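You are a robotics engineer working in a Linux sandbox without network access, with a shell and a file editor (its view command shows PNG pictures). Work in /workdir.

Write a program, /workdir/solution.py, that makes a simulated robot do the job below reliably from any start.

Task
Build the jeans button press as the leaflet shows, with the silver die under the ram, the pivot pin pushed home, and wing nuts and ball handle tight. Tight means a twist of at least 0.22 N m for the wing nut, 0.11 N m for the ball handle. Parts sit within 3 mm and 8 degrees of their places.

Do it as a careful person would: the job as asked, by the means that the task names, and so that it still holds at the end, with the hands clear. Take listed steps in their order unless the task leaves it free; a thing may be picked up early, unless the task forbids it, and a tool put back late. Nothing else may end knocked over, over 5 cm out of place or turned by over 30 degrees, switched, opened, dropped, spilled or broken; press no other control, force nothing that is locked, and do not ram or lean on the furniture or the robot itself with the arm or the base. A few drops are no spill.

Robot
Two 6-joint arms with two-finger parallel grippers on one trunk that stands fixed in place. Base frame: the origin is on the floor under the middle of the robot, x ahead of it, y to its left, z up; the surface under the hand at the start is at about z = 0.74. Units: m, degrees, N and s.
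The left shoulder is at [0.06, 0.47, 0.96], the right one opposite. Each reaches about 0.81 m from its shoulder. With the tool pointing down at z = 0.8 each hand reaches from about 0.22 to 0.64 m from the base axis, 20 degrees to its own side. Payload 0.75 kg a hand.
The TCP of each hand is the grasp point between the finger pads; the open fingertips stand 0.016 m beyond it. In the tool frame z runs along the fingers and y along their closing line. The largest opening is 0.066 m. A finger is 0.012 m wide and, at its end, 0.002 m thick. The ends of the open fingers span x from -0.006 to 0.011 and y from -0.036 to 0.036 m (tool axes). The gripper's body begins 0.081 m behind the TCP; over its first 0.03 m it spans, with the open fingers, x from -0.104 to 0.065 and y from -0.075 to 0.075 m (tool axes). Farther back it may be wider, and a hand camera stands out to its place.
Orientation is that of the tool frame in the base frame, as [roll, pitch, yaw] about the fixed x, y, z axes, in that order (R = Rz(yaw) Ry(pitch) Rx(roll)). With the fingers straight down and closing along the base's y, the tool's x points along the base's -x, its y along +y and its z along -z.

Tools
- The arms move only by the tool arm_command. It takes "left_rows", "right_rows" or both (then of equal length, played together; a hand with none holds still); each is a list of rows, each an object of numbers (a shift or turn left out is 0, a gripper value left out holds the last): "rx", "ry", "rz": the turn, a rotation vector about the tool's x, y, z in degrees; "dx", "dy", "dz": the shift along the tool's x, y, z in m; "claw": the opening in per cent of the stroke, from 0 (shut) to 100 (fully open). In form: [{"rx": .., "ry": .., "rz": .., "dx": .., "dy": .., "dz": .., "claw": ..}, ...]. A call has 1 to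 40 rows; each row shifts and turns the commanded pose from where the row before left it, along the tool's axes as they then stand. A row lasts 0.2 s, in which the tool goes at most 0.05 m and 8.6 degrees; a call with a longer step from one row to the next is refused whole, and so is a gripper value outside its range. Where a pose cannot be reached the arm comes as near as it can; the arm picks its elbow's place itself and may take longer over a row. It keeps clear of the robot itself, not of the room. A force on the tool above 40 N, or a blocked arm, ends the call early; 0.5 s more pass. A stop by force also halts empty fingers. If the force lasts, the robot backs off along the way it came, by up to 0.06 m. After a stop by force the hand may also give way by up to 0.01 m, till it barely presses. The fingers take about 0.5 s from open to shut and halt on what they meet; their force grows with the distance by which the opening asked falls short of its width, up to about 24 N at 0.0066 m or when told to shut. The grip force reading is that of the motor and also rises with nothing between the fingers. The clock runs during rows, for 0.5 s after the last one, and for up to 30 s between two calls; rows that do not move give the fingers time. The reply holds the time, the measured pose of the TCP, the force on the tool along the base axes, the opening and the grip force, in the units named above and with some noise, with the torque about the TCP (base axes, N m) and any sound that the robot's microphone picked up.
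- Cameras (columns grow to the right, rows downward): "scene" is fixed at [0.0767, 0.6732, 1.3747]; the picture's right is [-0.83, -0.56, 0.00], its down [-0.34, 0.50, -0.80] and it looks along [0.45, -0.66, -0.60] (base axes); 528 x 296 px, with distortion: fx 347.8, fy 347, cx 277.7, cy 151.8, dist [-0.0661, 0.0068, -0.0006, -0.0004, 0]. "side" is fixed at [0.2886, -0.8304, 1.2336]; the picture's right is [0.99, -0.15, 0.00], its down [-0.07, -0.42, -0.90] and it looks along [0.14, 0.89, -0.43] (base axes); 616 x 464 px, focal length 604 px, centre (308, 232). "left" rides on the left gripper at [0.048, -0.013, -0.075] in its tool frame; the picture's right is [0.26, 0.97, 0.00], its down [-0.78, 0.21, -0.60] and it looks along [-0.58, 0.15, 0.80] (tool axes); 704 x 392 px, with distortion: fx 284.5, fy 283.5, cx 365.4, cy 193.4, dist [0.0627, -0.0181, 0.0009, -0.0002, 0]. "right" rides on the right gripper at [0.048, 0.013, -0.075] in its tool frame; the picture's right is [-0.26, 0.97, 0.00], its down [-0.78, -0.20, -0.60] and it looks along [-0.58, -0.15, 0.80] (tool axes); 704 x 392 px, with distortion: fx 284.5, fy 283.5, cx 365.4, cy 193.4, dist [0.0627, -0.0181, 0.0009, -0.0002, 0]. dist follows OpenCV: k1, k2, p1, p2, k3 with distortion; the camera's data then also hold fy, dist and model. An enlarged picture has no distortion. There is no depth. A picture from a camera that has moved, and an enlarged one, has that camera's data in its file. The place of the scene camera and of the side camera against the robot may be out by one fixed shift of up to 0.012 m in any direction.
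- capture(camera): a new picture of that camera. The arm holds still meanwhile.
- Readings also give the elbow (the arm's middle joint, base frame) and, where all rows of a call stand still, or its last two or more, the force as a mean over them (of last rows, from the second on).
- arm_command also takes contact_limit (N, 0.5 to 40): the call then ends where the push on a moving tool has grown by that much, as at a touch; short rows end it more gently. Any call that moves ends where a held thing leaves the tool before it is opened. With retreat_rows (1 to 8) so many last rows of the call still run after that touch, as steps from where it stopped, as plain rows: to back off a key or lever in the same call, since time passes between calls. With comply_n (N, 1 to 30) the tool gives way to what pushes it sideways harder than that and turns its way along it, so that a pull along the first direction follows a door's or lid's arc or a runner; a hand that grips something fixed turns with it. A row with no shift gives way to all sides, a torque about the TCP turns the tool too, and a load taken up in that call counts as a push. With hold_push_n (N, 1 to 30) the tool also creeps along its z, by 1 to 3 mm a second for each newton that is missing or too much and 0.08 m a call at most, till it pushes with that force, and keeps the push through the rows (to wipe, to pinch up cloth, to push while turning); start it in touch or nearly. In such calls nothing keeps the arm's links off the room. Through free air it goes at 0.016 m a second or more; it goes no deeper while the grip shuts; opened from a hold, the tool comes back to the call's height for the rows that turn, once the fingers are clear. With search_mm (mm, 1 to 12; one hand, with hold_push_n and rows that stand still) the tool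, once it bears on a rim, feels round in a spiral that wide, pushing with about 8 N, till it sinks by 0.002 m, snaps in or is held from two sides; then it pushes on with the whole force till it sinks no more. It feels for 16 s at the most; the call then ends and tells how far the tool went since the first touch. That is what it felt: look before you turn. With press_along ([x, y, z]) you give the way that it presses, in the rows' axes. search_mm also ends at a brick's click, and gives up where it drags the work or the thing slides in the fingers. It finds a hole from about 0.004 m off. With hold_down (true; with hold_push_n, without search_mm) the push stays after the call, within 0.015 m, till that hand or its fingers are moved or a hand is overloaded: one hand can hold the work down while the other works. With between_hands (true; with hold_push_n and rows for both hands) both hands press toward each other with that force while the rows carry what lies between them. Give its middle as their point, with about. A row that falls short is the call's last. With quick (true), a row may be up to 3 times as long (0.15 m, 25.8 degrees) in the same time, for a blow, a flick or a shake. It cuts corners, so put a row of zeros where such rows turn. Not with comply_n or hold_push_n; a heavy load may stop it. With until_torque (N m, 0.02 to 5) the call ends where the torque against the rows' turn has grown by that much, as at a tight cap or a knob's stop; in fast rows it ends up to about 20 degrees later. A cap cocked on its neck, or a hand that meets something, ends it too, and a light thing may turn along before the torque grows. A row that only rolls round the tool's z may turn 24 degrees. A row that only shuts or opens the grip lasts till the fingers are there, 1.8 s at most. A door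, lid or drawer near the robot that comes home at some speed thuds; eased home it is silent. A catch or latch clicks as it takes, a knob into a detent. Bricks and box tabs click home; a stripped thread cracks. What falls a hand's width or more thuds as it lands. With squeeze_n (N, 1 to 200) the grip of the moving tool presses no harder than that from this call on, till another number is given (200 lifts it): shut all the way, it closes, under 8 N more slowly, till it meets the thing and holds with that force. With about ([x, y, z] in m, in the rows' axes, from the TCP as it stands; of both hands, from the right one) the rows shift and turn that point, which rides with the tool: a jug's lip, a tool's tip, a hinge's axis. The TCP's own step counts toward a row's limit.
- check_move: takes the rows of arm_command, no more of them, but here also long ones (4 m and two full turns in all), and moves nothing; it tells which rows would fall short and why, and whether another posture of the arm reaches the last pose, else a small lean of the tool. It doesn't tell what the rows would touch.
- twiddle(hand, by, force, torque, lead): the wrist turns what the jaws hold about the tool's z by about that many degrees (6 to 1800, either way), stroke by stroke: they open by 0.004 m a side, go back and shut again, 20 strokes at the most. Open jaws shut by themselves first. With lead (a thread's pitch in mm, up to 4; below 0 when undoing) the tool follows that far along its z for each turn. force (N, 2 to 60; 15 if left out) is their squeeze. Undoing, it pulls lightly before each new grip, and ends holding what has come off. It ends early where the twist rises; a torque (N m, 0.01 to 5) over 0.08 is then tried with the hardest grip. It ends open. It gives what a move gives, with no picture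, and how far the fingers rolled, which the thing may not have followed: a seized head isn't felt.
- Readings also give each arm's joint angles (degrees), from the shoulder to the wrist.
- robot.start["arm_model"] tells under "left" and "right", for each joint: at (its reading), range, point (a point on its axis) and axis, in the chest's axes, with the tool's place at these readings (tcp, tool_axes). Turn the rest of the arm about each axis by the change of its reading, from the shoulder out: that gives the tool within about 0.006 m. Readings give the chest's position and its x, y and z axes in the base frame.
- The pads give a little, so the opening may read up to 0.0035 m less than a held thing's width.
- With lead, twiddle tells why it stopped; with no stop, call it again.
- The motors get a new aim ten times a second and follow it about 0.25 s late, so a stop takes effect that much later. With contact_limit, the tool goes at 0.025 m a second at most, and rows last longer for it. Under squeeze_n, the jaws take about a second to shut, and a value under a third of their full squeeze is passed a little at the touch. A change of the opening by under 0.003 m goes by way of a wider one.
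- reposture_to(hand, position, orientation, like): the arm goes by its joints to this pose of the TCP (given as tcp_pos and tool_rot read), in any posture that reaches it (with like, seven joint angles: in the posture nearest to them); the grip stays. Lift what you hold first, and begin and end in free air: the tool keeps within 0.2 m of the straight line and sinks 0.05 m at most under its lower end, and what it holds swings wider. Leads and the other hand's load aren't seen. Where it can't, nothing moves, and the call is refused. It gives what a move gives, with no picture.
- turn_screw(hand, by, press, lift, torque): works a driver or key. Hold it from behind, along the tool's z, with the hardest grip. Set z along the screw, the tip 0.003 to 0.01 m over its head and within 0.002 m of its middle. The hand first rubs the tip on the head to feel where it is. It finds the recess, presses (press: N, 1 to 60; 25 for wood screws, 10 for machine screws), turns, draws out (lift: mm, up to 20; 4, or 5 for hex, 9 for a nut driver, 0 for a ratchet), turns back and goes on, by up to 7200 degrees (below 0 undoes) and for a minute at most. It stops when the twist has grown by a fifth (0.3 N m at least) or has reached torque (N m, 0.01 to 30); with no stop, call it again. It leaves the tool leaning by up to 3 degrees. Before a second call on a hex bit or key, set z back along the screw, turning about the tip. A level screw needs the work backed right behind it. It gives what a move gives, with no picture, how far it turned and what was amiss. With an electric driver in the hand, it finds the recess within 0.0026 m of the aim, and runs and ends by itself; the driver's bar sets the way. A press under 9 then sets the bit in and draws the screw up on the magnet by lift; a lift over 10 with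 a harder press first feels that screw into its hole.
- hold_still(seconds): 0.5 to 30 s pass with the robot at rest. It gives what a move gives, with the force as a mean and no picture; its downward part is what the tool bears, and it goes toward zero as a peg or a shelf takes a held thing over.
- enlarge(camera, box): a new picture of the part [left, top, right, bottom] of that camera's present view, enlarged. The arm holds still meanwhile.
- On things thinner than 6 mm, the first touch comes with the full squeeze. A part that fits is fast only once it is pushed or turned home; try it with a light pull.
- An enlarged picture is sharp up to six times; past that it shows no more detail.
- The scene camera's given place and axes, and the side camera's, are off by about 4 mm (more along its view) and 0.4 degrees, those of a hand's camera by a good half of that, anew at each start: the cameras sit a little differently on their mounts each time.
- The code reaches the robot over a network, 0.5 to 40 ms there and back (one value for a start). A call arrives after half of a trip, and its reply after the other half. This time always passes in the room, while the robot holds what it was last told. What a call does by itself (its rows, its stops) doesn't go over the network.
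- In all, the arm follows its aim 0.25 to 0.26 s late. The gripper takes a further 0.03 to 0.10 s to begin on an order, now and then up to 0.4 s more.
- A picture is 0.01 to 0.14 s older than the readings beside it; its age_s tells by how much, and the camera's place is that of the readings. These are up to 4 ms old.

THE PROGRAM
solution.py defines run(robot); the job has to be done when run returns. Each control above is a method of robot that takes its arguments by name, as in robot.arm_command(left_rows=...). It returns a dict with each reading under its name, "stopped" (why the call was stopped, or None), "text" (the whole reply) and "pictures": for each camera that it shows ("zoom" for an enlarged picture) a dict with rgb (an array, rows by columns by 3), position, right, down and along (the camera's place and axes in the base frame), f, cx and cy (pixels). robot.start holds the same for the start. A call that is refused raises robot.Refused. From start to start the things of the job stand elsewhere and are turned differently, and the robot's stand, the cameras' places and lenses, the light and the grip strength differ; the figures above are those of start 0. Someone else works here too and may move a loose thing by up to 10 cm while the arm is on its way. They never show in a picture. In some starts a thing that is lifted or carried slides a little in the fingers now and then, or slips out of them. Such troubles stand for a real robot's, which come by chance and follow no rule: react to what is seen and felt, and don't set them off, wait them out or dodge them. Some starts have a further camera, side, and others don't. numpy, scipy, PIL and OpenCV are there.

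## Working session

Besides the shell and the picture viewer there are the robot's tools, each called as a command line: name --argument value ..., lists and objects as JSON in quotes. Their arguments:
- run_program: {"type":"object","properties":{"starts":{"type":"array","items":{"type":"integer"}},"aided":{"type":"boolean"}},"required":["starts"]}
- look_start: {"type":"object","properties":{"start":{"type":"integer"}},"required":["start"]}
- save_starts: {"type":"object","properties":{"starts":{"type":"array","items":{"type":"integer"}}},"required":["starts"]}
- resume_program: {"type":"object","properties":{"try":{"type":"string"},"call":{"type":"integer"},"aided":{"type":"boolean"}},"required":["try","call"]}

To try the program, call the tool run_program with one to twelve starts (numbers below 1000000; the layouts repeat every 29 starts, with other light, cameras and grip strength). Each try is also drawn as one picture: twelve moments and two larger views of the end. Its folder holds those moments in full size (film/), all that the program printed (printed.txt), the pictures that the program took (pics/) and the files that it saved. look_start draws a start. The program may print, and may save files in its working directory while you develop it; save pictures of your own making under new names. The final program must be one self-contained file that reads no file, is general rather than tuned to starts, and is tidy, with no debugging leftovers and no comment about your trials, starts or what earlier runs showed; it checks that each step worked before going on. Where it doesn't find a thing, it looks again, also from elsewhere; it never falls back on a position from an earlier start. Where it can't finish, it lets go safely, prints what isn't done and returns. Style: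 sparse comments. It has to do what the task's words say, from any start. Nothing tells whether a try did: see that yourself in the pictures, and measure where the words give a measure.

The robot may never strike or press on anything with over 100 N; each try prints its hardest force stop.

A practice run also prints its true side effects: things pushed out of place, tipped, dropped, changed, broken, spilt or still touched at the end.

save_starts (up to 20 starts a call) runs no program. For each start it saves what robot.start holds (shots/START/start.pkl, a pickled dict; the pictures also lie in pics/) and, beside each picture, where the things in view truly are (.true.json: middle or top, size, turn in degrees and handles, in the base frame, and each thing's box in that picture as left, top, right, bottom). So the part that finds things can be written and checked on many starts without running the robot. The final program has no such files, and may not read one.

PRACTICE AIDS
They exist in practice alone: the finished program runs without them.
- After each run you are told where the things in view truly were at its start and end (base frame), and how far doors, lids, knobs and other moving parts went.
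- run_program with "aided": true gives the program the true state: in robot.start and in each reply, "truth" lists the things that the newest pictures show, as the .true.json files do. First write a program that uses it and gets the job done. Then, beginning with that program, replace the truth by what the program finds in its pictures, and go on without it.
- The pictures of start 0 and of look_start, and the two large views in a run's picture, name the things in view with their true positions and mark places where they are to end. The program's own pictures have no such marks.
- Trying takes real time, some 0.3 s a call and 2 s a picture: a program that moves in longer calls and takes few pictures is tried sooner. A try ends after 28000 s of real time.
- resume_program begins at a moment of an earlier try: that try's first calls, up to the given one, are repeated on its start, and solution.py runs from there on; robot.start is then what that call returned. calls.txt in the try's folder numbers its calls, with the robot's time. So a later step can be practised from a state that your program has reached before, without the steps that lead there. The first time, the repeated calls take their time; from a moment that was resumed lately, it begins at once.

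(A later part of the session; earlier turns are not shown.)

```bash
cd /workdir; cat src/plan.py
```

```text
class Hold:
    """One way to have a part in the fingers; G is the part's pose in the tool's frame."""

    def __init__(self, arm, kind, grip, pitch, flip):
        centre, axis, width, depth, self.price = grip
        y = unit(axis)
        z = rot(y * pitch) @ ((0, 1, 0) if y[2] else -UP)
        R = np.column_stack([np.cross(y * flip, z), y * flip, z])
        self.G = inv(pose(R, (centre - R @ (3.2, 0, 16.5 - depth)) / 1000))
        self.arm, self.kind, self.grip, self.pitch, self.flip = arm, kind, grip, pitch, flip
        self.centre, self.width = np.divide(centre, 1000), width / 1000
        self.corners = np.vstack([fingers(round(width) + 6).corners, palm(-arm.sign).corners])

    def resembles(self, other):
        return (self.arm, self.grip, self.flip) == (other.arm, other.grip, other.flip) and abs(self.pitch - other.pitch) < 15 * DEG

    def fits(self):
        own, shut = apply(self.G, SHAPES[self.kind].skin), fingers(round(self.width * 1000) + 3)
        return min(shape.gap(own + (0, 0, back)).min() for shape in (shut, palm(-self.arm.sign)) for back in (0, 0.01, 0.025)) > 0

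    def entry(self):
        """How far back the fingers are clear of the part."""
        own = apply(self.G, SHAPES[self.kind].skin)
        return max(0.04, 0.028 - own[np.abs(own[:, :2]).max(1) < 0.04, 2].min())


def holds(arm, kind):
    pitches = range(-170 if kind in ('frame', 'lever') else 0, 181, 10)
    return [Hold(arm, kind, grip, pitch * DEG, flip) for grip in GRIPS[kind] for pitch in pitches for flip in (1, -1)]


def strain(arm, T, near=None):
    """How awkward one pose or many are for fine work; about 1 near a limit."""
    q, stretch, spare = arm.solve(T, near)
    bend, rise = np.abs(q[..., 4]), T[..., 2, 2]
    cost = ((np.maximum(np.maximum(stretch - 0.54, 0.27 - stretch), 0) / 0.045) ** 2 + (np.maximum(30 * DEG - bend, 0) / (18 * DEG)) ** 2
            + (np.maximum(14 * DEG - spare, 0) / (10 * DEG)) ** 2 + 0.5 * (1 + rise) + 0.05 * q[..., 3] ** 2)
    return np.where((bend < 5 * DEG) | (spare < 1 * DEG) | (stretch > 0.595) | (stretch < 0.16) | (rise > 0.2), np.inf, cost)


class Stance:
    """The arm with a hold on a part that lies at P: it comes along its fingers and leaves by rise, or the other way round."""

    def __init__(self, hold, P, rise, slack):
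        self.hold, self.P, self.rise, self.opening = hold, P, rise, hold.width + 2 * slack
        self.T = P @ inv(hold.G)
        self.entry, self.lifted = shifted(self.T, -self.T[:3, 2] * hold.entry), shifted(self.T, rise)
        self.q = hold.arm.solve(self.T)[0]
        self.q_entry, self.q_lifted = (hold.arm.ik(T, self.q) for T in (self.entry, self.lifted))
        self.q_over = self.q_lifted
        if hold.kind == 'frame' and self.q_lifted is not None:
            self.q_lifted, self.q_over = (hold.arm.turned_to(self.q[:3] - (0, lean, rise[2] / Chain.FORE - 1.2 * lean), self.T[:3, :3], self.q)
                                          for lean in (0, 2 * DEG))

    def widen(self, lying):
        """Opens the fingers so far that they pass a part that lies askew; False if they cannot."""
        own = apply(inv(self.T) @ lying, SHAPES[self.hold.kind].skin)
        while self.opening < STROKE - 0.002:
            if min(fingers(round(self.opening * 1000)).gap(own + (0, 0, back)).min() for back in (0, 0.008, 0.02)) > 0.003:
                return True
            self.opening += 0.003
        return False

    def price(self, space):
        """What narrow gaps and an awkward way in or out cost."""
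        hold = self.hold
        if not hold.fits or any(q is None or np.abs(q - self.q).max() > 0.8 for q in (self.q_entry, self.q_lifted, self.q_over)):
            return math.inf
        gap = space.forearm(self.q)
        for T, opening in ((self.T, self.opening), (self.T, hold.width), (self.entry, self.opening),
                           (between(self.T, self.entry, 0.4), self.opening), (self.lifted, hold.width)):
            gap = min(gap, space.gap(T, opening))
            if gap < 0.0003:
                return math.inf
        toil = max(hold.arm.toil(self.q, (hold.kind, hold.G)) - 0.92, 0)
        return 1.5 * (max(0.006 - gap, 0) / 0.005) ** 2 + 0.3 * min(float(strain(hold.arm, self.lifted, self.q)), 10) + 4 * toil


class Station:
    """A place where a part is picked up or put down: the poses that will do, and the cost of each hold on each."""

    def __init__(self, P, rise, spins, slack, price=0.0, seat=None):
        self.P, self.rise, self.slack, self.price, self.seat = P, np.asarray(rise, float), slack, price, seat
        self.poses = [P @ pose(rot_z(2 * math.pi * k / spins)) for k in range(spins)]
        self.prices, self.plain = [0.0] * spins, spins
        self.stances = {}

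    def loosen(self, askew=False):
        """Adds grips that are a little high; with askew also those that turn the lever as the fingers shut."""
        for height in (0.0015, 0.003):
            self.poses += [shifted(P, UP * height) for P in self.poses[:self.plain]]
            self.prices += [0.8 + 500 * height] * self.plain
        centre = apply(self.P, np.divide(GRIPS['lever'][0][0], 1000))
        for yaw, roll, height in itertools.product((0, -15, 15, -25, 25, -35, 35, -45, 45) * askew, (0, -8, 8, -16, 16, -24, 24), (0, 2)):
            P = turned(turned(self.P, centre, self.P[:3, 0] * roll * DEG), centre, UP * yaw * DEG)
            self.poses.append(shifted(P, UP * (height + abs(roll) / 10) / 1000))
            self.prices.append(1 + (yaw / 25) ** 2 + (roll / 14) ** 2 + height)
        return self

    def rate(self, grips, spaces):
        self.spaces, self.costs = spaces, []
        for arm, group in itertools.groupby(grips, lambda hold: hold.arm):
            group = list(group)
            T = np.array(self.poses)[None] @ np.array([inv(hold.G) for hold in group])[:, None]
            cost = strain(arm, T) + np.array([hold.price for hold in group])[:, None] + self.prices
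            lowest = (T[..., 2, :3] @ np.array([hold.corners.T for hold in group])).min(-1) + T[..., 2, 3]
            cost[lowest < spaces[arm].scene.level(self.P[:3, 3])] = np.inf
            if self.seat:
                ray = T[..., :3, :3] @ unit((0, 0, 0.012) - arm.lens[:3, 3])
                cost += 0.8 * (1 - np.abs(ray @ unit(self.rise)))
            self.costs.append(cost)
        self.costs = np.vstack(self.costs)
        return self

    def check(self, grips, h):
        """Checks the cheapest pose for a hold against the room; returns its stance if that had been done before."""
        k, hold = int(self.costs[h].argmin()), grips[h]
        if (h, k) in self.stances:
            return self.stances[h, k]
        space = self.spaces[hold.arm]
        stance = self.stances[h, k] = Stance(hold, self.poses[k], self.rise, self.slack)
        if k >= 3 * self.plain and not (stance.widen(self.P) and space.gap_of(SHAPES[hold.kind], stance.P, False) > 0.004):
            self.costs[h, k] = math.inf
        else:
            self.costs[h, k] += stance.price(space)
        if self.seat and self.costs[h, k] < math.inf:
            self.costs[h, k] += self.seat(stance, space)
        return None


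def cheapest_chain(stations, grips, fewest, most):
    """The cost of the best way from the first station to the last in so many legs, and its first pick and put."""
    least = np.array([station.costs.min(1) for station in stations])
    prices, last = np.array([station.price for station in stations]), len(stations) - 1
    no_first_put, no_pick = np.zeros(least.shape), np.zeros(least.shape)

    @functools.lru_cache(None)
    def linked(source, goal, h):
        hold, ends = grips[h], (stations[source].check(grips, h).q_lifted, stations[goal].check(grips, h).q_over)
        return hold.kind != 'frame' or stations[source].spaces[hold.arm].carry(*ends, hold, hold.G) is not None

    while True:
        spent, layers = np.r_[0, np.full(last, np.inf)], []
        for legs in range(1, most + 1):
            picked = spent[:, None] + least + no_pick
            put = picked.min(0) + least + prices[:, None] + (no_first_put if legs == 1 else 0)
            layers.append((put[last].min() if legs >= fewest else math.inf, picked.argmin(0), put.argmin(1)))
            spent = np.r_[np.inf, put[1:last].min(1), np.inf]
        count = int(np.argmin([layer[0] for layer in layers]))
        if layers[count][0] == math.inf:
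            return math.inf, None, None
        chain, k = [], last
        for _, source, hold in layers[count::-1]:
            chain.insert(0, (source[hold[k]], k, hold[k]))
            k = chain[0][0]
        ends = [(last, chain[-1][2])] + [(k, h) for *both, h in chain for k in both]
        unchecked = next(((k, h) for k, h in ends if stations[k].check(grips, h) is None), None)
        if unchecked:
            least[unchecked] = stations[unchecked[0]].costs[unchecked[1]].min()
            continue
        source, goal, h = next((leg for leg in chain[::-1] if not linked(*leg)), (None,) * 3)
        if source is None:
            return (layers[count][0], *(stations[k].check(grips, chain[0][2]) for k in chain[0][:2]))
        (no_pick[source] if source else no_first_put[goal])[h] = math.inf


def free_stations(scene, kind, space):
    """Stations on free parts of the board at which a part can be put down to be gripped anew."""
    shape, found = SHAPES[kind], []
    taken = cKDTree(space.points[:, :2])
    for way, price in PAUSES[kind]:
        count = 1 if way == (0, 0) and kind not in SPINS else 18
        for yaw in np.arange(count) * 2 * math.pi / count:
            P = scene.rest(kind, way, yaw, scene.board.T[:3, 3])
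            foot = apply(P, shape.skin)[:, :2]
            foot = foot[np.unique(np.round(foot / 0.008), axis=0, return_index=True)[1]]
            for xs, ys in itertools.product(*CELLS):
                places = np.array(list(itertools.product(xs, ys))) / 100
                room = np.minimum(taken.query(foot + places[:, None], distance_upper_bound=0.05)[0].min(1), 0.05)
                room[np.any(np.abs(foot + places[:, None] - scene.board.T[:2, 3]) > (0.205, 0.335), (1, 2))] = 0
                if room.max() > 0.014:
                    station = Station(shifted(P, (*places[room.argmax()], 0)), UP * LIFT, SPINS.get(kind, 12 if count > 1 else 24),
                                      0.005, 2.5 + price + 0.012 / room.max())
                    found.append(station.loosen() if price > 2 else station)
    return found


def plan_transfer(scene, arms, part, goal, coming=None):
    """The first pick and put on a part's way to the goal station, and whether that put is the last.

    With coming, the points of what is yet to be built: the move that gets the part out from behind it, or None if it can stay.
    """
    points = scene.points(part)
    now = {arm: Space(scene, arm, points) for arm in arms}
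    later = now if coming is None else {arm: Space(scene, arm, np.vstack([points, coming])) for arm in arms}
    grips = [hold for arm in arms for hold in holds(arm, part.kind)]
    for hold in grips:
        hold.price += 1.2 * sum(hold.resembles(other) for other in part.failed)

    def start(spaces):
        return Station(part.T, UP * LIFT, SPINS.get(part.kind, 24), 0.005).loosen(part.kind == 'lever').rate(grips, spaces)

    first = start(later)
    cost, pick, put = cheapest_chain([first, goal.rate(grips, later)], grips, 1, 1)
    if cost > 5.5:
        pauses = [station.rate(grips, later) for station in free_stations(scene, part.kind, later[arms[0]])]
        cost, pick, put = cheapest_chain([first] + pauses + [goal], grips, 1, 3)
        if coming is not None:
            sooner, pick, put = cheapest_chain([start(now)] + pauses + [goal], grips, 2, 3)
            note('stage?', part.kind, cost, sooner)
            if sooner < cost - 0.2:
                return pick, put, False
    if coming is not None:
        return None
    if pick is None:
        raise Setback('no way to grip the ' + part.kind)
    note('plan', part.kind, pick.hold.arm.side, pick.hold.grip[:2], round(pick.hold.pitch / DEG), pick.hold.flip, cost, put in goal.stances.values())
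    return pick, put, put in goal.stances.values()


def plan_put(scene, part, hold):
    """A stance at which a held part can be put down out of the way."""
    spaces = {hold.arm: Space(scene, hold.arm, scene.points(part))}
    stations = [station.rate([hold], spaces) for station in free_stations(scene, part.kind, spaces[hold.arm])]
    while True:
        station = min(stations, key=lambda station: station.costs.min() + station.price, default=None)
        if station is None or station.costs.min() == math.inf:
            raise Setback('no place to put the %s down' % part.kind)
        stance = station.check([hold], 0)
        if stance:
            return stance


ARC = 6 * DEG
SLACK = 0.012
# The openings at which the fingers drive the wings and pass them, and how far the wings then lag behind the tool.
DRIVING, PASSING, LAG = 0.021, 0.043, 52 * DEG


def arc(space, T, q, S, opening, steps, margin=0.003):
    """Joint waypoints that take the tool from T clockwise round the z axis of S as far as there is room."""
    path = []
    for k in range(1, steps + 1):
        U = turned(T, S[:3, 3], -S[:3, 2] * k * ARC)
        before, q = q, space.arm.ik(U, q, 0.59)
        if q is None or np.abs(q - before).max() > 0.4 or abs(q[4]) < 14 * DEG or min(space.gap(U, opening), space.forearm(q)) < margin:
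            break
        path.append(q)
    return path


class Orbit:
    """An arc round the ball's axis along which an arm can turn it with one hold: from the spin high down to low."""

    def __init__(self, hold, high, path, price):
        self.hold, self.arm, self.path, self.price = hold, hold.arm, path, price
        self.high, self.low = high, high - ARC * (len(path) - 1)

    @property
    def twist(self):
        """The torque about the vertical: the mean of two ways to reckon it."""
        return (self.arm.torque[2] - self.arm.twist / self.arm.told[2, 2]) / 2

    def pose(self, S, spin):
        return S @ pose(rot_z(spin)) @ inv(self.hold.G)

    def joints(self, S, spin):
        return self.arm.solve(self.pose(S, spin), self.path[int(np.clip((self.high - spin) / ARC, 0, len(self.path) - 1))])[0]

    def way(self, S, start, end, skew=np.zeros(3)):
        shares = np.linspace(0, 1, 2 + int(abs(end - start) / ARC))[1:]
        return [self.joints(shifted(S, skew * share), start + (end - start) * share) for share in shares]


def above(spaces, S):
    return [Space(space.scene, space.arm, space.points[space.points[:, 2] > S[2, 3] + 0.009]) for space in spaces]


def orbits(spaces, S):
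    found = []
    for space, pitch, flip in itertools.product(above(spaces, S), (0, 6, 12, 18, 24, 30, 37, 45, 55), (1, -1)):
        hold = Hold(space.arm, 'ball', GRIPS['ball'][0], pitch * DEG, flip)
        poses = np.array([S @ pose(rot_z(-k * ARC)) @ inv(hold.G) for k in range(60)])
        cost, (q, stretch, spare) = strain(space.arm, poses), space.arm.solve(poses)
        _, far, left = space.arm.solve(poses @ pose(None, (0, 0, -0.035)))
        cost[(stretch > 0.587) | (far > 0.594) | (np.minimum(spare, left) < 4 * DEG)] = np.inf
        cost += [c < 4 and 4 * max(1.4 - 200 * min(space.gap(T, hold.width + SLACK), space.forearm(j)), 0) ** 2 for c, T, j in zip(cost, poses, q)]
        for limit in (1.5, 4):
            linked = (np.abs(q - np.roll(q, -1, 0)).max(1) < 0.3) & (cost < limit) & np.roll(cost < limit, -1)
            for first in np.flatnonzero(linked & ~np.roll(linked, 1)):
                k = (first + np.arange(min(np.argmin(np.roll(linked, -first)), 50) + 1)) % 60
                if len(k) > 4:
                    found.append(Orbit(hold, -first * ARC, q[k], cost[k].mean() + 0.3 * cost[k].max() + 0.03 * max(pitch - 24, 0)))
    if not found:
        raise Setback('no way to turn the ball')
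    return found


class Fork:
    """The parted fingers as a fork that drives a nut by its wings: the tool leans clear of the frame and rolls about its own axis."""

    def __init__(self, arm, tilt, yaw):
        self.arm, self.tilt, self.yaw = arm, tilt, yaw
        self.lean = rot(rot_z(yaw)[:, 1] * tilt)
        self.high = self.low = self.price = None

    @property
    def twist(self):
        return self.arm.twist * math.cos(self.tilt)

    @property
    def spin(self):
        x = self.lean.T @ self.arm.tool[:3, 0]
        return self.low - 1 + (math.atan2(x[1], x[0]) - self.low + 1) % (2 * math.pi)

    def point(self, opening):
        """The point of the tool that lies midway between the wings; the lower fingertip stays above the washer."""
        tips = max(0.0045, (opening / 2 + 0.003) * math.sin(self.tilt))
        return TIP - (0, 0, (0.011 - tips) / math.cos(self.tilt))

    def pose(self, S, spin, opening):
        R = self.lean @ rot_z(spin) * (1, -1, -1)
        return pose(R, S[:3, 3] + UP * 0.011 - R @ self.point(opening))

    def joints(self, S, spin, opening=DRIVING):
        roll = self.arm.solve(self.pose(S, spin, opening), self.arm.q)[0][5]
        return self.arm.reaching(self.point(opening), S[:3, 3] + UP * 0.011, roll)

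    def way(self, S, start, end, opening):
        return [self.joints(S, spin, opening) for spin in np.linspace(start, end, 2 + int(abs(end - start) / (22 * DEG)))]

    def start(self, wings):
        """The highest spin at which the fingers can close in behind wings that stand at this one."""
        return self.high - (self.high - wings + 15 * DEG) % math.pi


def plan_fork(spaces, S, shunned):
    """The best fork with room for strokes of half a turn."""
    options, spins = [], -np.arange(36) * 10 * DEG
    for space, tilt, yaw in itertools.product(above(spaces, S), range(6, 40, 3), range(0, 360, 15)):
        fork = Fork(space.arm, tilt * DEG, yaw * DEG)
        poses = np.array([fork.pose(S, spin, PASSING) for spin in spins])
        cost = np.max([strain(space.arm, poses @ pose(None, (0, 0, -back))) * share for back, share in ((0, 1), (0.035, 0.5))], 0)
        cost += (tilt / 17) ** 2 + 2 * sum(angle_between(fork.lean, other.lean) < 0.15 and fork.arm is other.arm for other in shunned)
        options.append((cost.min(), cost, fork, space, poses))
    best, windows = None, (np.arange(36)[:, None] + np.arange(24)) % 36
    for least, cost, fork, space, poses in sorted(options, key=lambda option: option[0]):
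        if least >= (best.price if best else math.inf):
            break
        q = space.arm.solve(poses)[0]
        cost += [5 * max(1 - min(space.gap(T, PASSING), space.forearm(j)) / 0.0065, 0) ** 2 for T, j in zip(poses, q)]
        prices = np.where(np.abs(np.diff(q[windows], axis=1)).max((1, 2)) < 0.4, cost[windows].max(1), np.inf)
        first = prices.argmin()
        fork.high, fork.low, fork.price = spins[first], spins[first] - 230 * DEG, prices[first]
        if fork.price < (best.price if best else least + 7):
            best = fork
    if best is None:
        raise Setback('no way to turn the wing nut')
    return best


def plan_pin(spaces, frame, pinch, short):
    """An arm, its pose in the frame's axes when it has got the pin home, and the joint angles from which it sets out.

    Its fingers span the pin's head and the far cheek beside the pin's tip, or without pinch stand shut behind the head.
    """
    options = []
    for space, pitch, flip in itertools.product(spaces, range(-90, 91, 10), (1, -1)):
        out = rot_y(pitch * DEG) @ UP
        y = unit(5 * out + (0, 46, 0)) * flip if pinch else np.cross(out, (0, flip, 0))
        z = -unit(out - y * (out @ y))
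        R = np.column_stack([np.cross(y, z), y, z])
        tip = (28, -9.5, 158.2) + 3.5 * out if pinch else (28, -40.5, 158.2) - 4 * out
        local = pose(R, tip / 1000 - R @ TIP)
        T = frame @ local
        first = shifted(T, -frame[:3, 1] * (short / 2 if pinch else short + 0.005))
        q = space.arm.ik(shifted(first, -T[:3, 2] * 0.04), space.arm.solve(T)[0])
        if q is not None and min(space.gap(first, STROKE * pinch), space.gap(T, STROKE * pinch), space.forearm(q)) > 0.001:
            options.append((float(strain(space.arm, T)) + (pitch / 90) ** 2, space.arm, local, q))
    if min([math.inf] + [option[0] for option in options]) == math.inf:
        raise Setback('no way to push the pin')
    return min(options, key=lambda option: option[0])[1:]
```

```bash
cd /workdir; cat src/scene.py; cat src/fit.py
```

```text
X, Y, Z = (1, 0, 0), (0, 1, 0), (0, 0, 1)
# Where a part is gripped: centre, closing axis, width, how far the fingertips reach past the centre (mm), and a price.
GRIPS = {
    'frame': [((28, 0, 134), X, 27.4, 13, 0), ((22, 0, 134), Y, 26, 13, 0.4)],
    'washer': [((0, 0, 1), Y, 18, 3.5, 0), ((0, 0, 1), Y, 18, 0.5, 3)],
    'wing nut': [((0, 0, 12.5), X, 33.6, 5, 0), ((0, 0, 7), Y, 14, 3, 0), ((0, 0, 7), (1, 2, 0), 14, 3, 2), ((0, 0, 7), (-1, 2, 0), 14, 3, 2)],
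    'silver die': [((0, 0, 19.5), Y, 22, 5, 0)],
    'brass die': [((0, 0, 19.5), Y, 18, 5, 0)],
    'black die': [((0, 0, 19.5), Y, 18, 5, 0)],
    'spring': [((0, 0, 17), Y, 18.4, 5, 0)],
    'ram': [((0, 0, 80), Y, 22, 6, 0)],
    'lever': [((10, 0, 12), Y, 11.6, 5.5, 0), ((10, 0, 9.3), Z, 18.6, 3, 1)],
    'pin': [((0, 0, 41), Y, 17, 4.5, 0)],
    'ball': [((0, 0, 21.5), Y, 32, 7, 0)],
}
# The ways a part can rest on the table, as turns about its x and y (degrees).
RESTS = {
    'frame': [(0, 0), (85, 0), (-85, 0)],
    'washer': [(0, 0)],
    'wing nut': [(0, 0), (121, 0), (180, 0)],
    'silver die': [(0, 0), (0, 90), (0, 180)],
    'brass die': [(0, 0), (0, 90), (0, 180)],
    'black die': [(0, 0), (0, 90), (0, 180)],
    'spring': [(0, 0), (0, 90)],
    'ram': [(0, 0), (0, 86), (0, 180)],
    'lever': [(0, 0), (90, 0), (-90, 0)],
    'pin': [(90, 0), (180, 0)],
    'ball': [(0, 0), (0, 69), (0, 180)],
}
# The ways a part may be put down between two grips, and their prices.
PAUSES = {
    'frame': [((0, 0), 0)], 'washer': [((0, 0), 3)], 'wing nut': [((0, 0), 0), ((121, 0), 3), ((22, 0), 2)],
    'silver die': [((0, 0), 1), ((0, 90), 1)], 'brass die': [((0, 0), 1), ((0, 90), 1)], 'black die': [((0, 0), 1), ((0, 90), 1)],
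    'spring': [((0, 0), 0), ((0, 90), 2)], 'ram': [((0, 86), 0)], 'lever': [((0, 0), 0), ((90, 0), 2), ((-90, 0), 2)],
    'pin': [((90, 0), 0)], 'ball': [((0, 0), 0), ((0, 69), 3)],
}
# Patches of the board (cm from its middle), in each of which the freest spot is a place to put things down.
CELLS = (((-17, -14, -11), (-8, -4, 0, 4), (7, 9, 11), (13, 15)),
         ((-29, -26, -23), (-20, -17, -14), (-11, -8, -5), (-2, 0, 2), (5, 8, 11), (14, 17, 20), (23, 26, 29)))
SPINS = {'frame': 1, 'lever': 1, 'wing nut': 2}
LIFT = 0.03


def lattice(centre, half, step, z=BOARD_Z):
    xs, ys = (np.arange(-h, h + step / 2, step) + c for c, h in zip(centre, np.broadcast_to(half, 2)))
    return np.stack(np.meshgrid(xs, ys, z, indexing='ij'), -1).reshape(-1, 3)


class Part:
    def __init__(self, kind, T=None):
        self.kind, self.shape, self.T = kind, SHAPES[kind], T
        self.built = self.doubtful = False
        self.seat, self.failed, self.forks, self.turns = None, [], [], 0.0

    @property
    def centre(self):
        return apply(self.T, self.shape.middle)


class Scene:
    def __init__(self):
        self.board, self.holders, self.base = Part('board'), Part('holders'), Part('base')
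        self.parts = [Part(kind) for kind in ('frame', 'washer', 'washer', 'wing nut', 'wing nut', 'silver die', 'brass die',
                                              'black die', 'spring', 'ram', 'lever', 'pin', 'ball')]
        self.frame, self.lever = self.parts[0], self.parts[10]

    def things(self, *but):
        return [p for p in [self.holders, self.base] + self.parts if p.T is not None and p not in but]

    def points(self, *but):
        """Points all over the things; till the frame is found, also wherever its top may be."""
        P = np.vstack([apply(p.T, p.shape.skin) for p in self.things(*but)])
        if self.frame.T is None:
            P = np.vstack([P, lattice(self.board.T[:2, 3], (0.2, 0.46), 0.02, BOARD_Z + 0.17)])
        return P[P[:, 2] > BOARD_Z + 0.001]

    def move(self, target, T):
        """Gives a thing a new pose, and takes along what is built on it."""
        change, target.T = T @ inv(target.T), T
        for part in self.parts:
            if part.built and part.seat.target is target:
                self.move(part, change @ part.T)

    def hidden(self, point, eye):
        return any(p.shape.hides(apply(inv(p.T), [point]), apply(inv(p.T), eye))[0] for p in self.things())

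    def level(self, P, rim=0.0):
        on_board = np.all(np.abs(P[..., :2] - self.board.T[:2, 3]) < np.add((0.21, 0.34), rim), -1)
        return np.where(on_board, BOARD_Z, TABLE_Z)

    def support(self, P):
        """The height of what a thing at these places would lie on."""
        z = self.level(P)
        for part in [self.holders, self.base] + [self.frame] * self.frame.built:
            local = np.abs(apply(inv(part.T), P)[..., None, :2] - part.shape.decks[:, :2]) < part.shape.decks[:, 2:4]
            z = np.maximum(z, (local.all(-1) * (part.T[2, 3] + part.shape.decks[:, 4])).max(-1))
        return z

    def lattice(self, centre, half, step):
        places = lattice(centre, half, step)
        places[:, 2] = self.support(places)
        return places

    def room(self, P):
        """The least gap between these points and the table, the leaflet behind the board, and the robot's stand."""
        leaflet = self.board.T[0, 3] + 0.222 + 0.45 * (P[:, 2] - TABLE_Z) - P[:, 0]
        return min((P[:, 2] - self.level(P, 0.002)).min(), leaflet.min(), np.maximum(P[:, 0] - 0.205, P[:, 2] - 0.86).min())

    def rest(self, kind, way, yaw, place, lean=True):
        """The pose of a part that rests with its middle over this place; over an edge it leans."""
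        shape, R = SHAPES[kind], rot_z(yaw) @ rot(np.radians([*way, 0]))
        x, y = np.asarray(place)[:2] - (R @ shape.middle)[:2]
        T = pose(R, [x, y, self.support(np.r_[place[:2], BOARD_Z]) - (shape.corners @ R[2]).min()])
        if lean and kind in MASS:
            P, centre = apply(T, shape.skin), apply(T, MASS[kind][1])
            P = P[P[:, 2] < P[:, 2].min() + 0.001]
            if np.ptp(self.support(P)) > 0.001:
                A = np.column_stack([np.ones(len(P)), np.cross(P - centre, UP)[:, :2]])
                rise, a, b = linprog([1, 0, 0], -A, P[:, 2] - self.support(P), bounds=[(None, None), (-0.2, 0.2), (-0.2, 0.2)]).x
                T = shifted(turned(T, np.r_[centre[:2], P[:, 2].min()], (a, b, 0)), UP * rise)
        return T


class Space:
    """The free room for one arm, among the given points."""

    def __init__(self, scene, arm, points):
        self.scene, self.arm, self.points = scene, arm, points
        self.high = points[points[:, 2] > 0.82]
        self.palm = palm(-arm.sign)

    def gap(self, T, opening, held=None):
        local = apply(inv(T), self.points)
        local = local[(np.abs(local - (-0.02, 0, -0.11)) < (0.115, 0.1, 0.155)).all(1)]
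        gap = 0.025
        for shape, spare, near in ((fingers(round(opening * 1000)), 0, (local[:, 2] > -0.1) & (np.abs(local[:, 0]) < 0.055)),
                                   (self.palm, 0.005, local[:, 2] < -0.045)):
            gap = min(gap, self.scene.room(apply(T, shape.corners)) - spare)
            if near.any():
                gap = min(gap, shape.gap(local[near]).min() - spare)
        if held is not None:
            gap = min(gap, self.gap_of(held[0], T @ held[1]))
        return gap

    def gap_of(self, shape, T, table=True):
        local = apply(inv(T), self.points)
        local = local[np.abs(local - shape.middle).max(1) < shape.radius + 0.02]
        return min(self.scene.room(apply(T, shape.corners)) if table else 1, shape.gap(local).min() if len(local) else 1)

    def forearm(self, q):
        elbow, wrist = apply(self.arm.stand, self.arm.chain.frames(q)[2][2:4])
        if not len(self.high):
            return 1.0
        share = np.clip((self.high - elbow) @ (wrist - elbow) / 0.09, 0, 1)
        return np.linalg.norm(self.high - elbow - share[:, None] * (wrist - elbow), axis=1).min() - 0.045

    def route(self, start, goal, opening, held=None, margin=0.018):
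        """Joint waypoints that keep clear of everything, or None."""
        arm = self.arm

        def gap(q):
            return min(self.gap(arm.fk(q), opening, held), self.forearm(q))

        ends = [(arm.fk(q), min(gap(q), 0.004) - 0.0015) for q in (start, goal)]

        def free(q):
            T = arm.fk(q)
            need = min([margin] + [least + 7 * margin * np.linalg.norm(T[:3, 3] - E[:3, 3]) for E, least in ends])
            return T[0, 3] > 0.17 and T[1, 3] * arm.sign > -0.36 and gap(q) >= need

        def clear(a, b):
            count = 2 + int(np.abs(b - a) @ (0.7, 0.7, 0.5, 0.25, 0.25, 0.12) / 0.012)
            return all(free(a + (b - a) * k / count) for k in sorted(range(1, count + 1), key=lambda k: -(k & -k)))

        def exits(q):
            T, found = arm.fk(q), []
            ways = [UP, -T[:3, 2]] + [unit(v * (1, 1, 0)) for v in (-T[:3, 2], T[:3, 3] - self.scene.base.centre)]
            for far, way in [(0, UP)] + list(itertools.product((0.04, 0.09), ways)):
                out = arm.ik(shifted(T, way * far), q)
                if out is None or np.abs(out - q).max() > 0.7 or (far and not clear(q, out)):
                    continue
                path = [out] if far else []
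                found.append((far, path))
                for k in range(1, 5):
                    higher = out - np.radians([0, 7, 0, 0, 0, 0])
                    if not clear(out, higher):
                        break
                    out = higher
                    found.append((far + 0.06 * k + 0.01, path + [out]))
            return found

        if clear(start, goal):
            return [goal]
        pairs = sorted(itertools.product(exits(start), exits(goal)), key=lambda p: p[0][0] + p[1][0])
        for (_, out), (_, home) in pairs[:60] + pairs[60::5]:
            if clear((out or [start])[-1], (home or [goal])[-1]):
                return out + home[::-1] + [goal]
        return self.route(start, goal, opening, held, margin / 2) if margin > 0.005 else None

    def carry(self, start, goal, hold, G):
        """Joint waypoints that bear the frame upright and spare the shoulder, or None."""
        arm, held = self.arm, ('frame', G)
        A, B = arm.fk(start), arm.fk(goal)
        M = B[:3, :3] @ A[:3, :3].T
        yaw = math.atan2(M[1, 0] - M[0, 1], M[0, 0] + M[1, 1])
        ends = [(T, min(self.gap(T, hold.width, (SHAPES['frame'], G)), 0.004) - 0.002) for T in (A, B)]

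        def follow(lift, turn):
            up = np.array([0, 0, -lift * DEG])
            limbs, path = [start[:3], start[:3] + up, goal[:3] + up, goal[:3]], [start]
            for leg in range(3):
                count = 1 + int(max(np.abs(limbs[leg + 1] - limbs[leg]).max() / 0.03, (leg == 1) * abs(turn) / 0.07))
                for share in np.arange(1, count + 1) / count:
                    done = np.clip(leg - 1 + share, 0, 1)
                    R = rot_z(turn * done) @ between(A, pose(rot_z(-yaw)) @ B, done)[:3, :3]
                    q = arm.turned_to(limbs[leg] + (limbs[leg + 1] - limbs[leg]) * share, R, path[-1])
                    if q is None or np.abs(q - path[-1]).max() > 0.35:
                        return None
                    if q[1] < min(start[1] - 0.005, path[-1][1] - 1e-6) and arm.toil(q, held) > 0.97:
                        return None
                    path.append(q)
            return path[1:] if np.abs(path[-1] - goal).max() < 0.01 else None

        def free(q, margin):
            T = arm.fk(q)
            need = min([margin] + [least + 12 * margin * np.linalg.norm(T[:3, 3] - E[:3, 3]) for E, least in ends])
            return min(self.gap(T, hold.width, (SHAPES['frame'], G)), self.forearm(q)) >= need

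        paths = [follow(lift, turn) for lift in (0, 4, 8, 12, 17, 23) for turn in (yaw, yaw - math.copysign(2 * math.pi, yaw))]
        return next((path for margin in (0.024, 0.012) for path in paths[2:] + paths[:2] if path and all(free(q, margin) for q in path)), None)


def edge_points(view, shape, T, blockers, count):
    """The shape's visible edges: points in the world, their pixels, and unit normals in the picture."""
    eye = view.T[:3, 3]
    P, along = shape.outline(apply(inv(T), eye), count * (8 if shape.radius > 0.06 else 1))
    P, along = apply(T, P), along @ T[:3, :3].T
    px = view.project(P)
    keep = view.inside(px, 3) & ((P - eye) @ view.T[:3, 2] > 0.02)
    keep &= np.diff(np.floor(np.cumsum(keep) * min(1, count / (keep.sum() + 1e-9))), prepend=0) > 0
    for other, place, grow in [(shape, T, -0.0002)] + list(blockers) + view.blockers:
        if keep.any():
            back = inv(place)
            keep[keep] = ~other.hides(apply(back, P[keep]), apply(back, eye), grow)
    P, px = P[keep], px[keep]
    d = view.project(P + along[keep] * 1e-4) - px
    return P, px, d[:, ::-1] * [1, -1] / (np.linalg.norm(d, axis=1, keepdims=True) + 1e-9)


def edges_near(view, px, normal, reach, most=4):
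    """Offsets along each normal at which the picture has an edge, and how clear these edges are."""
    coarse = max(1.0, reach / 14)
    step = 0.7 * coarse
    offsets = np.arange(-int(reach / step) - 2, int(reach / step) + 3) * step
    line = px[:, None] + offsets[:, None] * normal[:, None]
    side = (normal[:, ::-1] * [1, -1])[:, None] * 1.6 * coarse
    img = view.blurred(0.7 * coarse)
    one, two, three = (sample(img, line + k * side) for k in (-1, 0, 1))
    mean = (one + two + three) / 3
    level = np.sqrt(mean[:, 1:-1].mean(2) / 120 + 0.15)
    across = np.linalg.norm(mean[:, 2:] - mean[:, :-2], axis=2) / level
    slant = np.linalg.norm(one - three, axis=2)[:, 1:-1] * (step / 1.6 / coarse) / level
    lo, mid, hi = across[:, :-2], across[:, 1:-1], across[:, 2:]
    clear = mid ** 2 / (mid ** 2 + 12 ** 2 + 12 * slant[:, 1:-1] ** 2) * ((mid > lo) & (mid >= hi))
    where = offsets[2:-2] + step * np.clip(0.5 * (lo - hi) / np.minimum(lo - 2 * mid + hi, -1e-6), -0.5, 0.5)
    clear = clear * view.inside(line[:, 2:-2], 1) * (0.5 + 0.5 * mid / (mid.max(1, keepdims=True) + 1e-6))
    best = np.argsort(-clear, axis=1)[:, :most]
    return np.take_along_axis(where, best, 1), np.take_along_axis(clear, best, 1)


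def leeway(shift, turn, axes=np.eye(3)):
    """Information matrix of a pose known to so many mm and degrees along the given axes."""
    B = np.kron(np.eye(2), axes)
    return B @ np.diag(1 / np.r_[np.broadcast_to(shift, 3) * 1e-3, np.radians(np.broadcast_to(turn, 3))] ** 2) @ B.T


def fit_shape(views, shape, T, prior, reach=0.004, blockers=(), count=260, pivot=None, expected=None):
    """Moves T till the shape's edges lie on those in the pictures.

    Returns the pose, the share of the edges that were found, and how many were in view.
    """
    pivot = shape.middle if pivot is None else np.asarray(pivot, float)
    expected = T if expected is None else expected
    share, total = 0.0, 0
    for span in (reach, reach * 0.6, max(reach * 0.25, 0.0006), 0.0005):
        centre = apply(T, pivot)
        rows = []
        for view in views:
            P, px, normal = edge_points(view, shape, T, blockers, count)
            if len(P) < 4:
                continue
            slope = np.column_stack([np.sum((view.project(P + e * 1e-5) - px) * normal, 1) for e in np.eye(3)]) * 1e5
            width = max(span * view.f[0] / np.linalg.norm(centre - view.T[:3, 3]), 2.0)
            rows.append((np.hstack([slope, np.cross(P - centre, slope)]), *edges_near(view, px, normal, width * 1.3),
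                         np.full(len(P), width), np.full(len(P), max(0.7, 0.00015 * np.linalg.norm(slope, axis=1).mean()))))
        if not rows:
            return T, 0.0, 0
        J, where, clear, width, floor = (np.concatenate(column) for column in zip(*rows))
        off = np.r_[centre - apply(expected, pivot), rotvec(T[:3, :3] @ expected[:3, :3].T)]
        x = np.zeros(6)
        for part in (0.6, 0.5, 0.4, 0.3, 0.25, 0.2):
            sigma = np.maximum(width * part, floor)
            miss = where - (J @ x)[:, None]
            like = clear * np.exp(-0.5 * (miss / sigma[:, None]) ** 2)
            like /= like.sum(1, keepdims=True) + 0.15
            w = like.sum(1) / (2.5 * floor * np.sqrt(sigma / floor)) ** 2
            pull = np.sum(like * miss, 1) / (like.sum(1) + 1e-9)
            x += np.linalg.solve((J.T * w) @ J + prior, J.T @ (w * pull) - prior @ (off + x))
        R = rot(x[3:])
        T = pose(R, centre + x[:3] - R @ centre) @ T
        miss = (where - (J @ x)[:, None]) / (1.6 * floor[:, None])
        share, total = float(np.mean(np.max(np.minimum(clear * 1.6, 1) * np.exp(-0.5 * miss ** 2), 1))), len(J)
    return T, share, total
```

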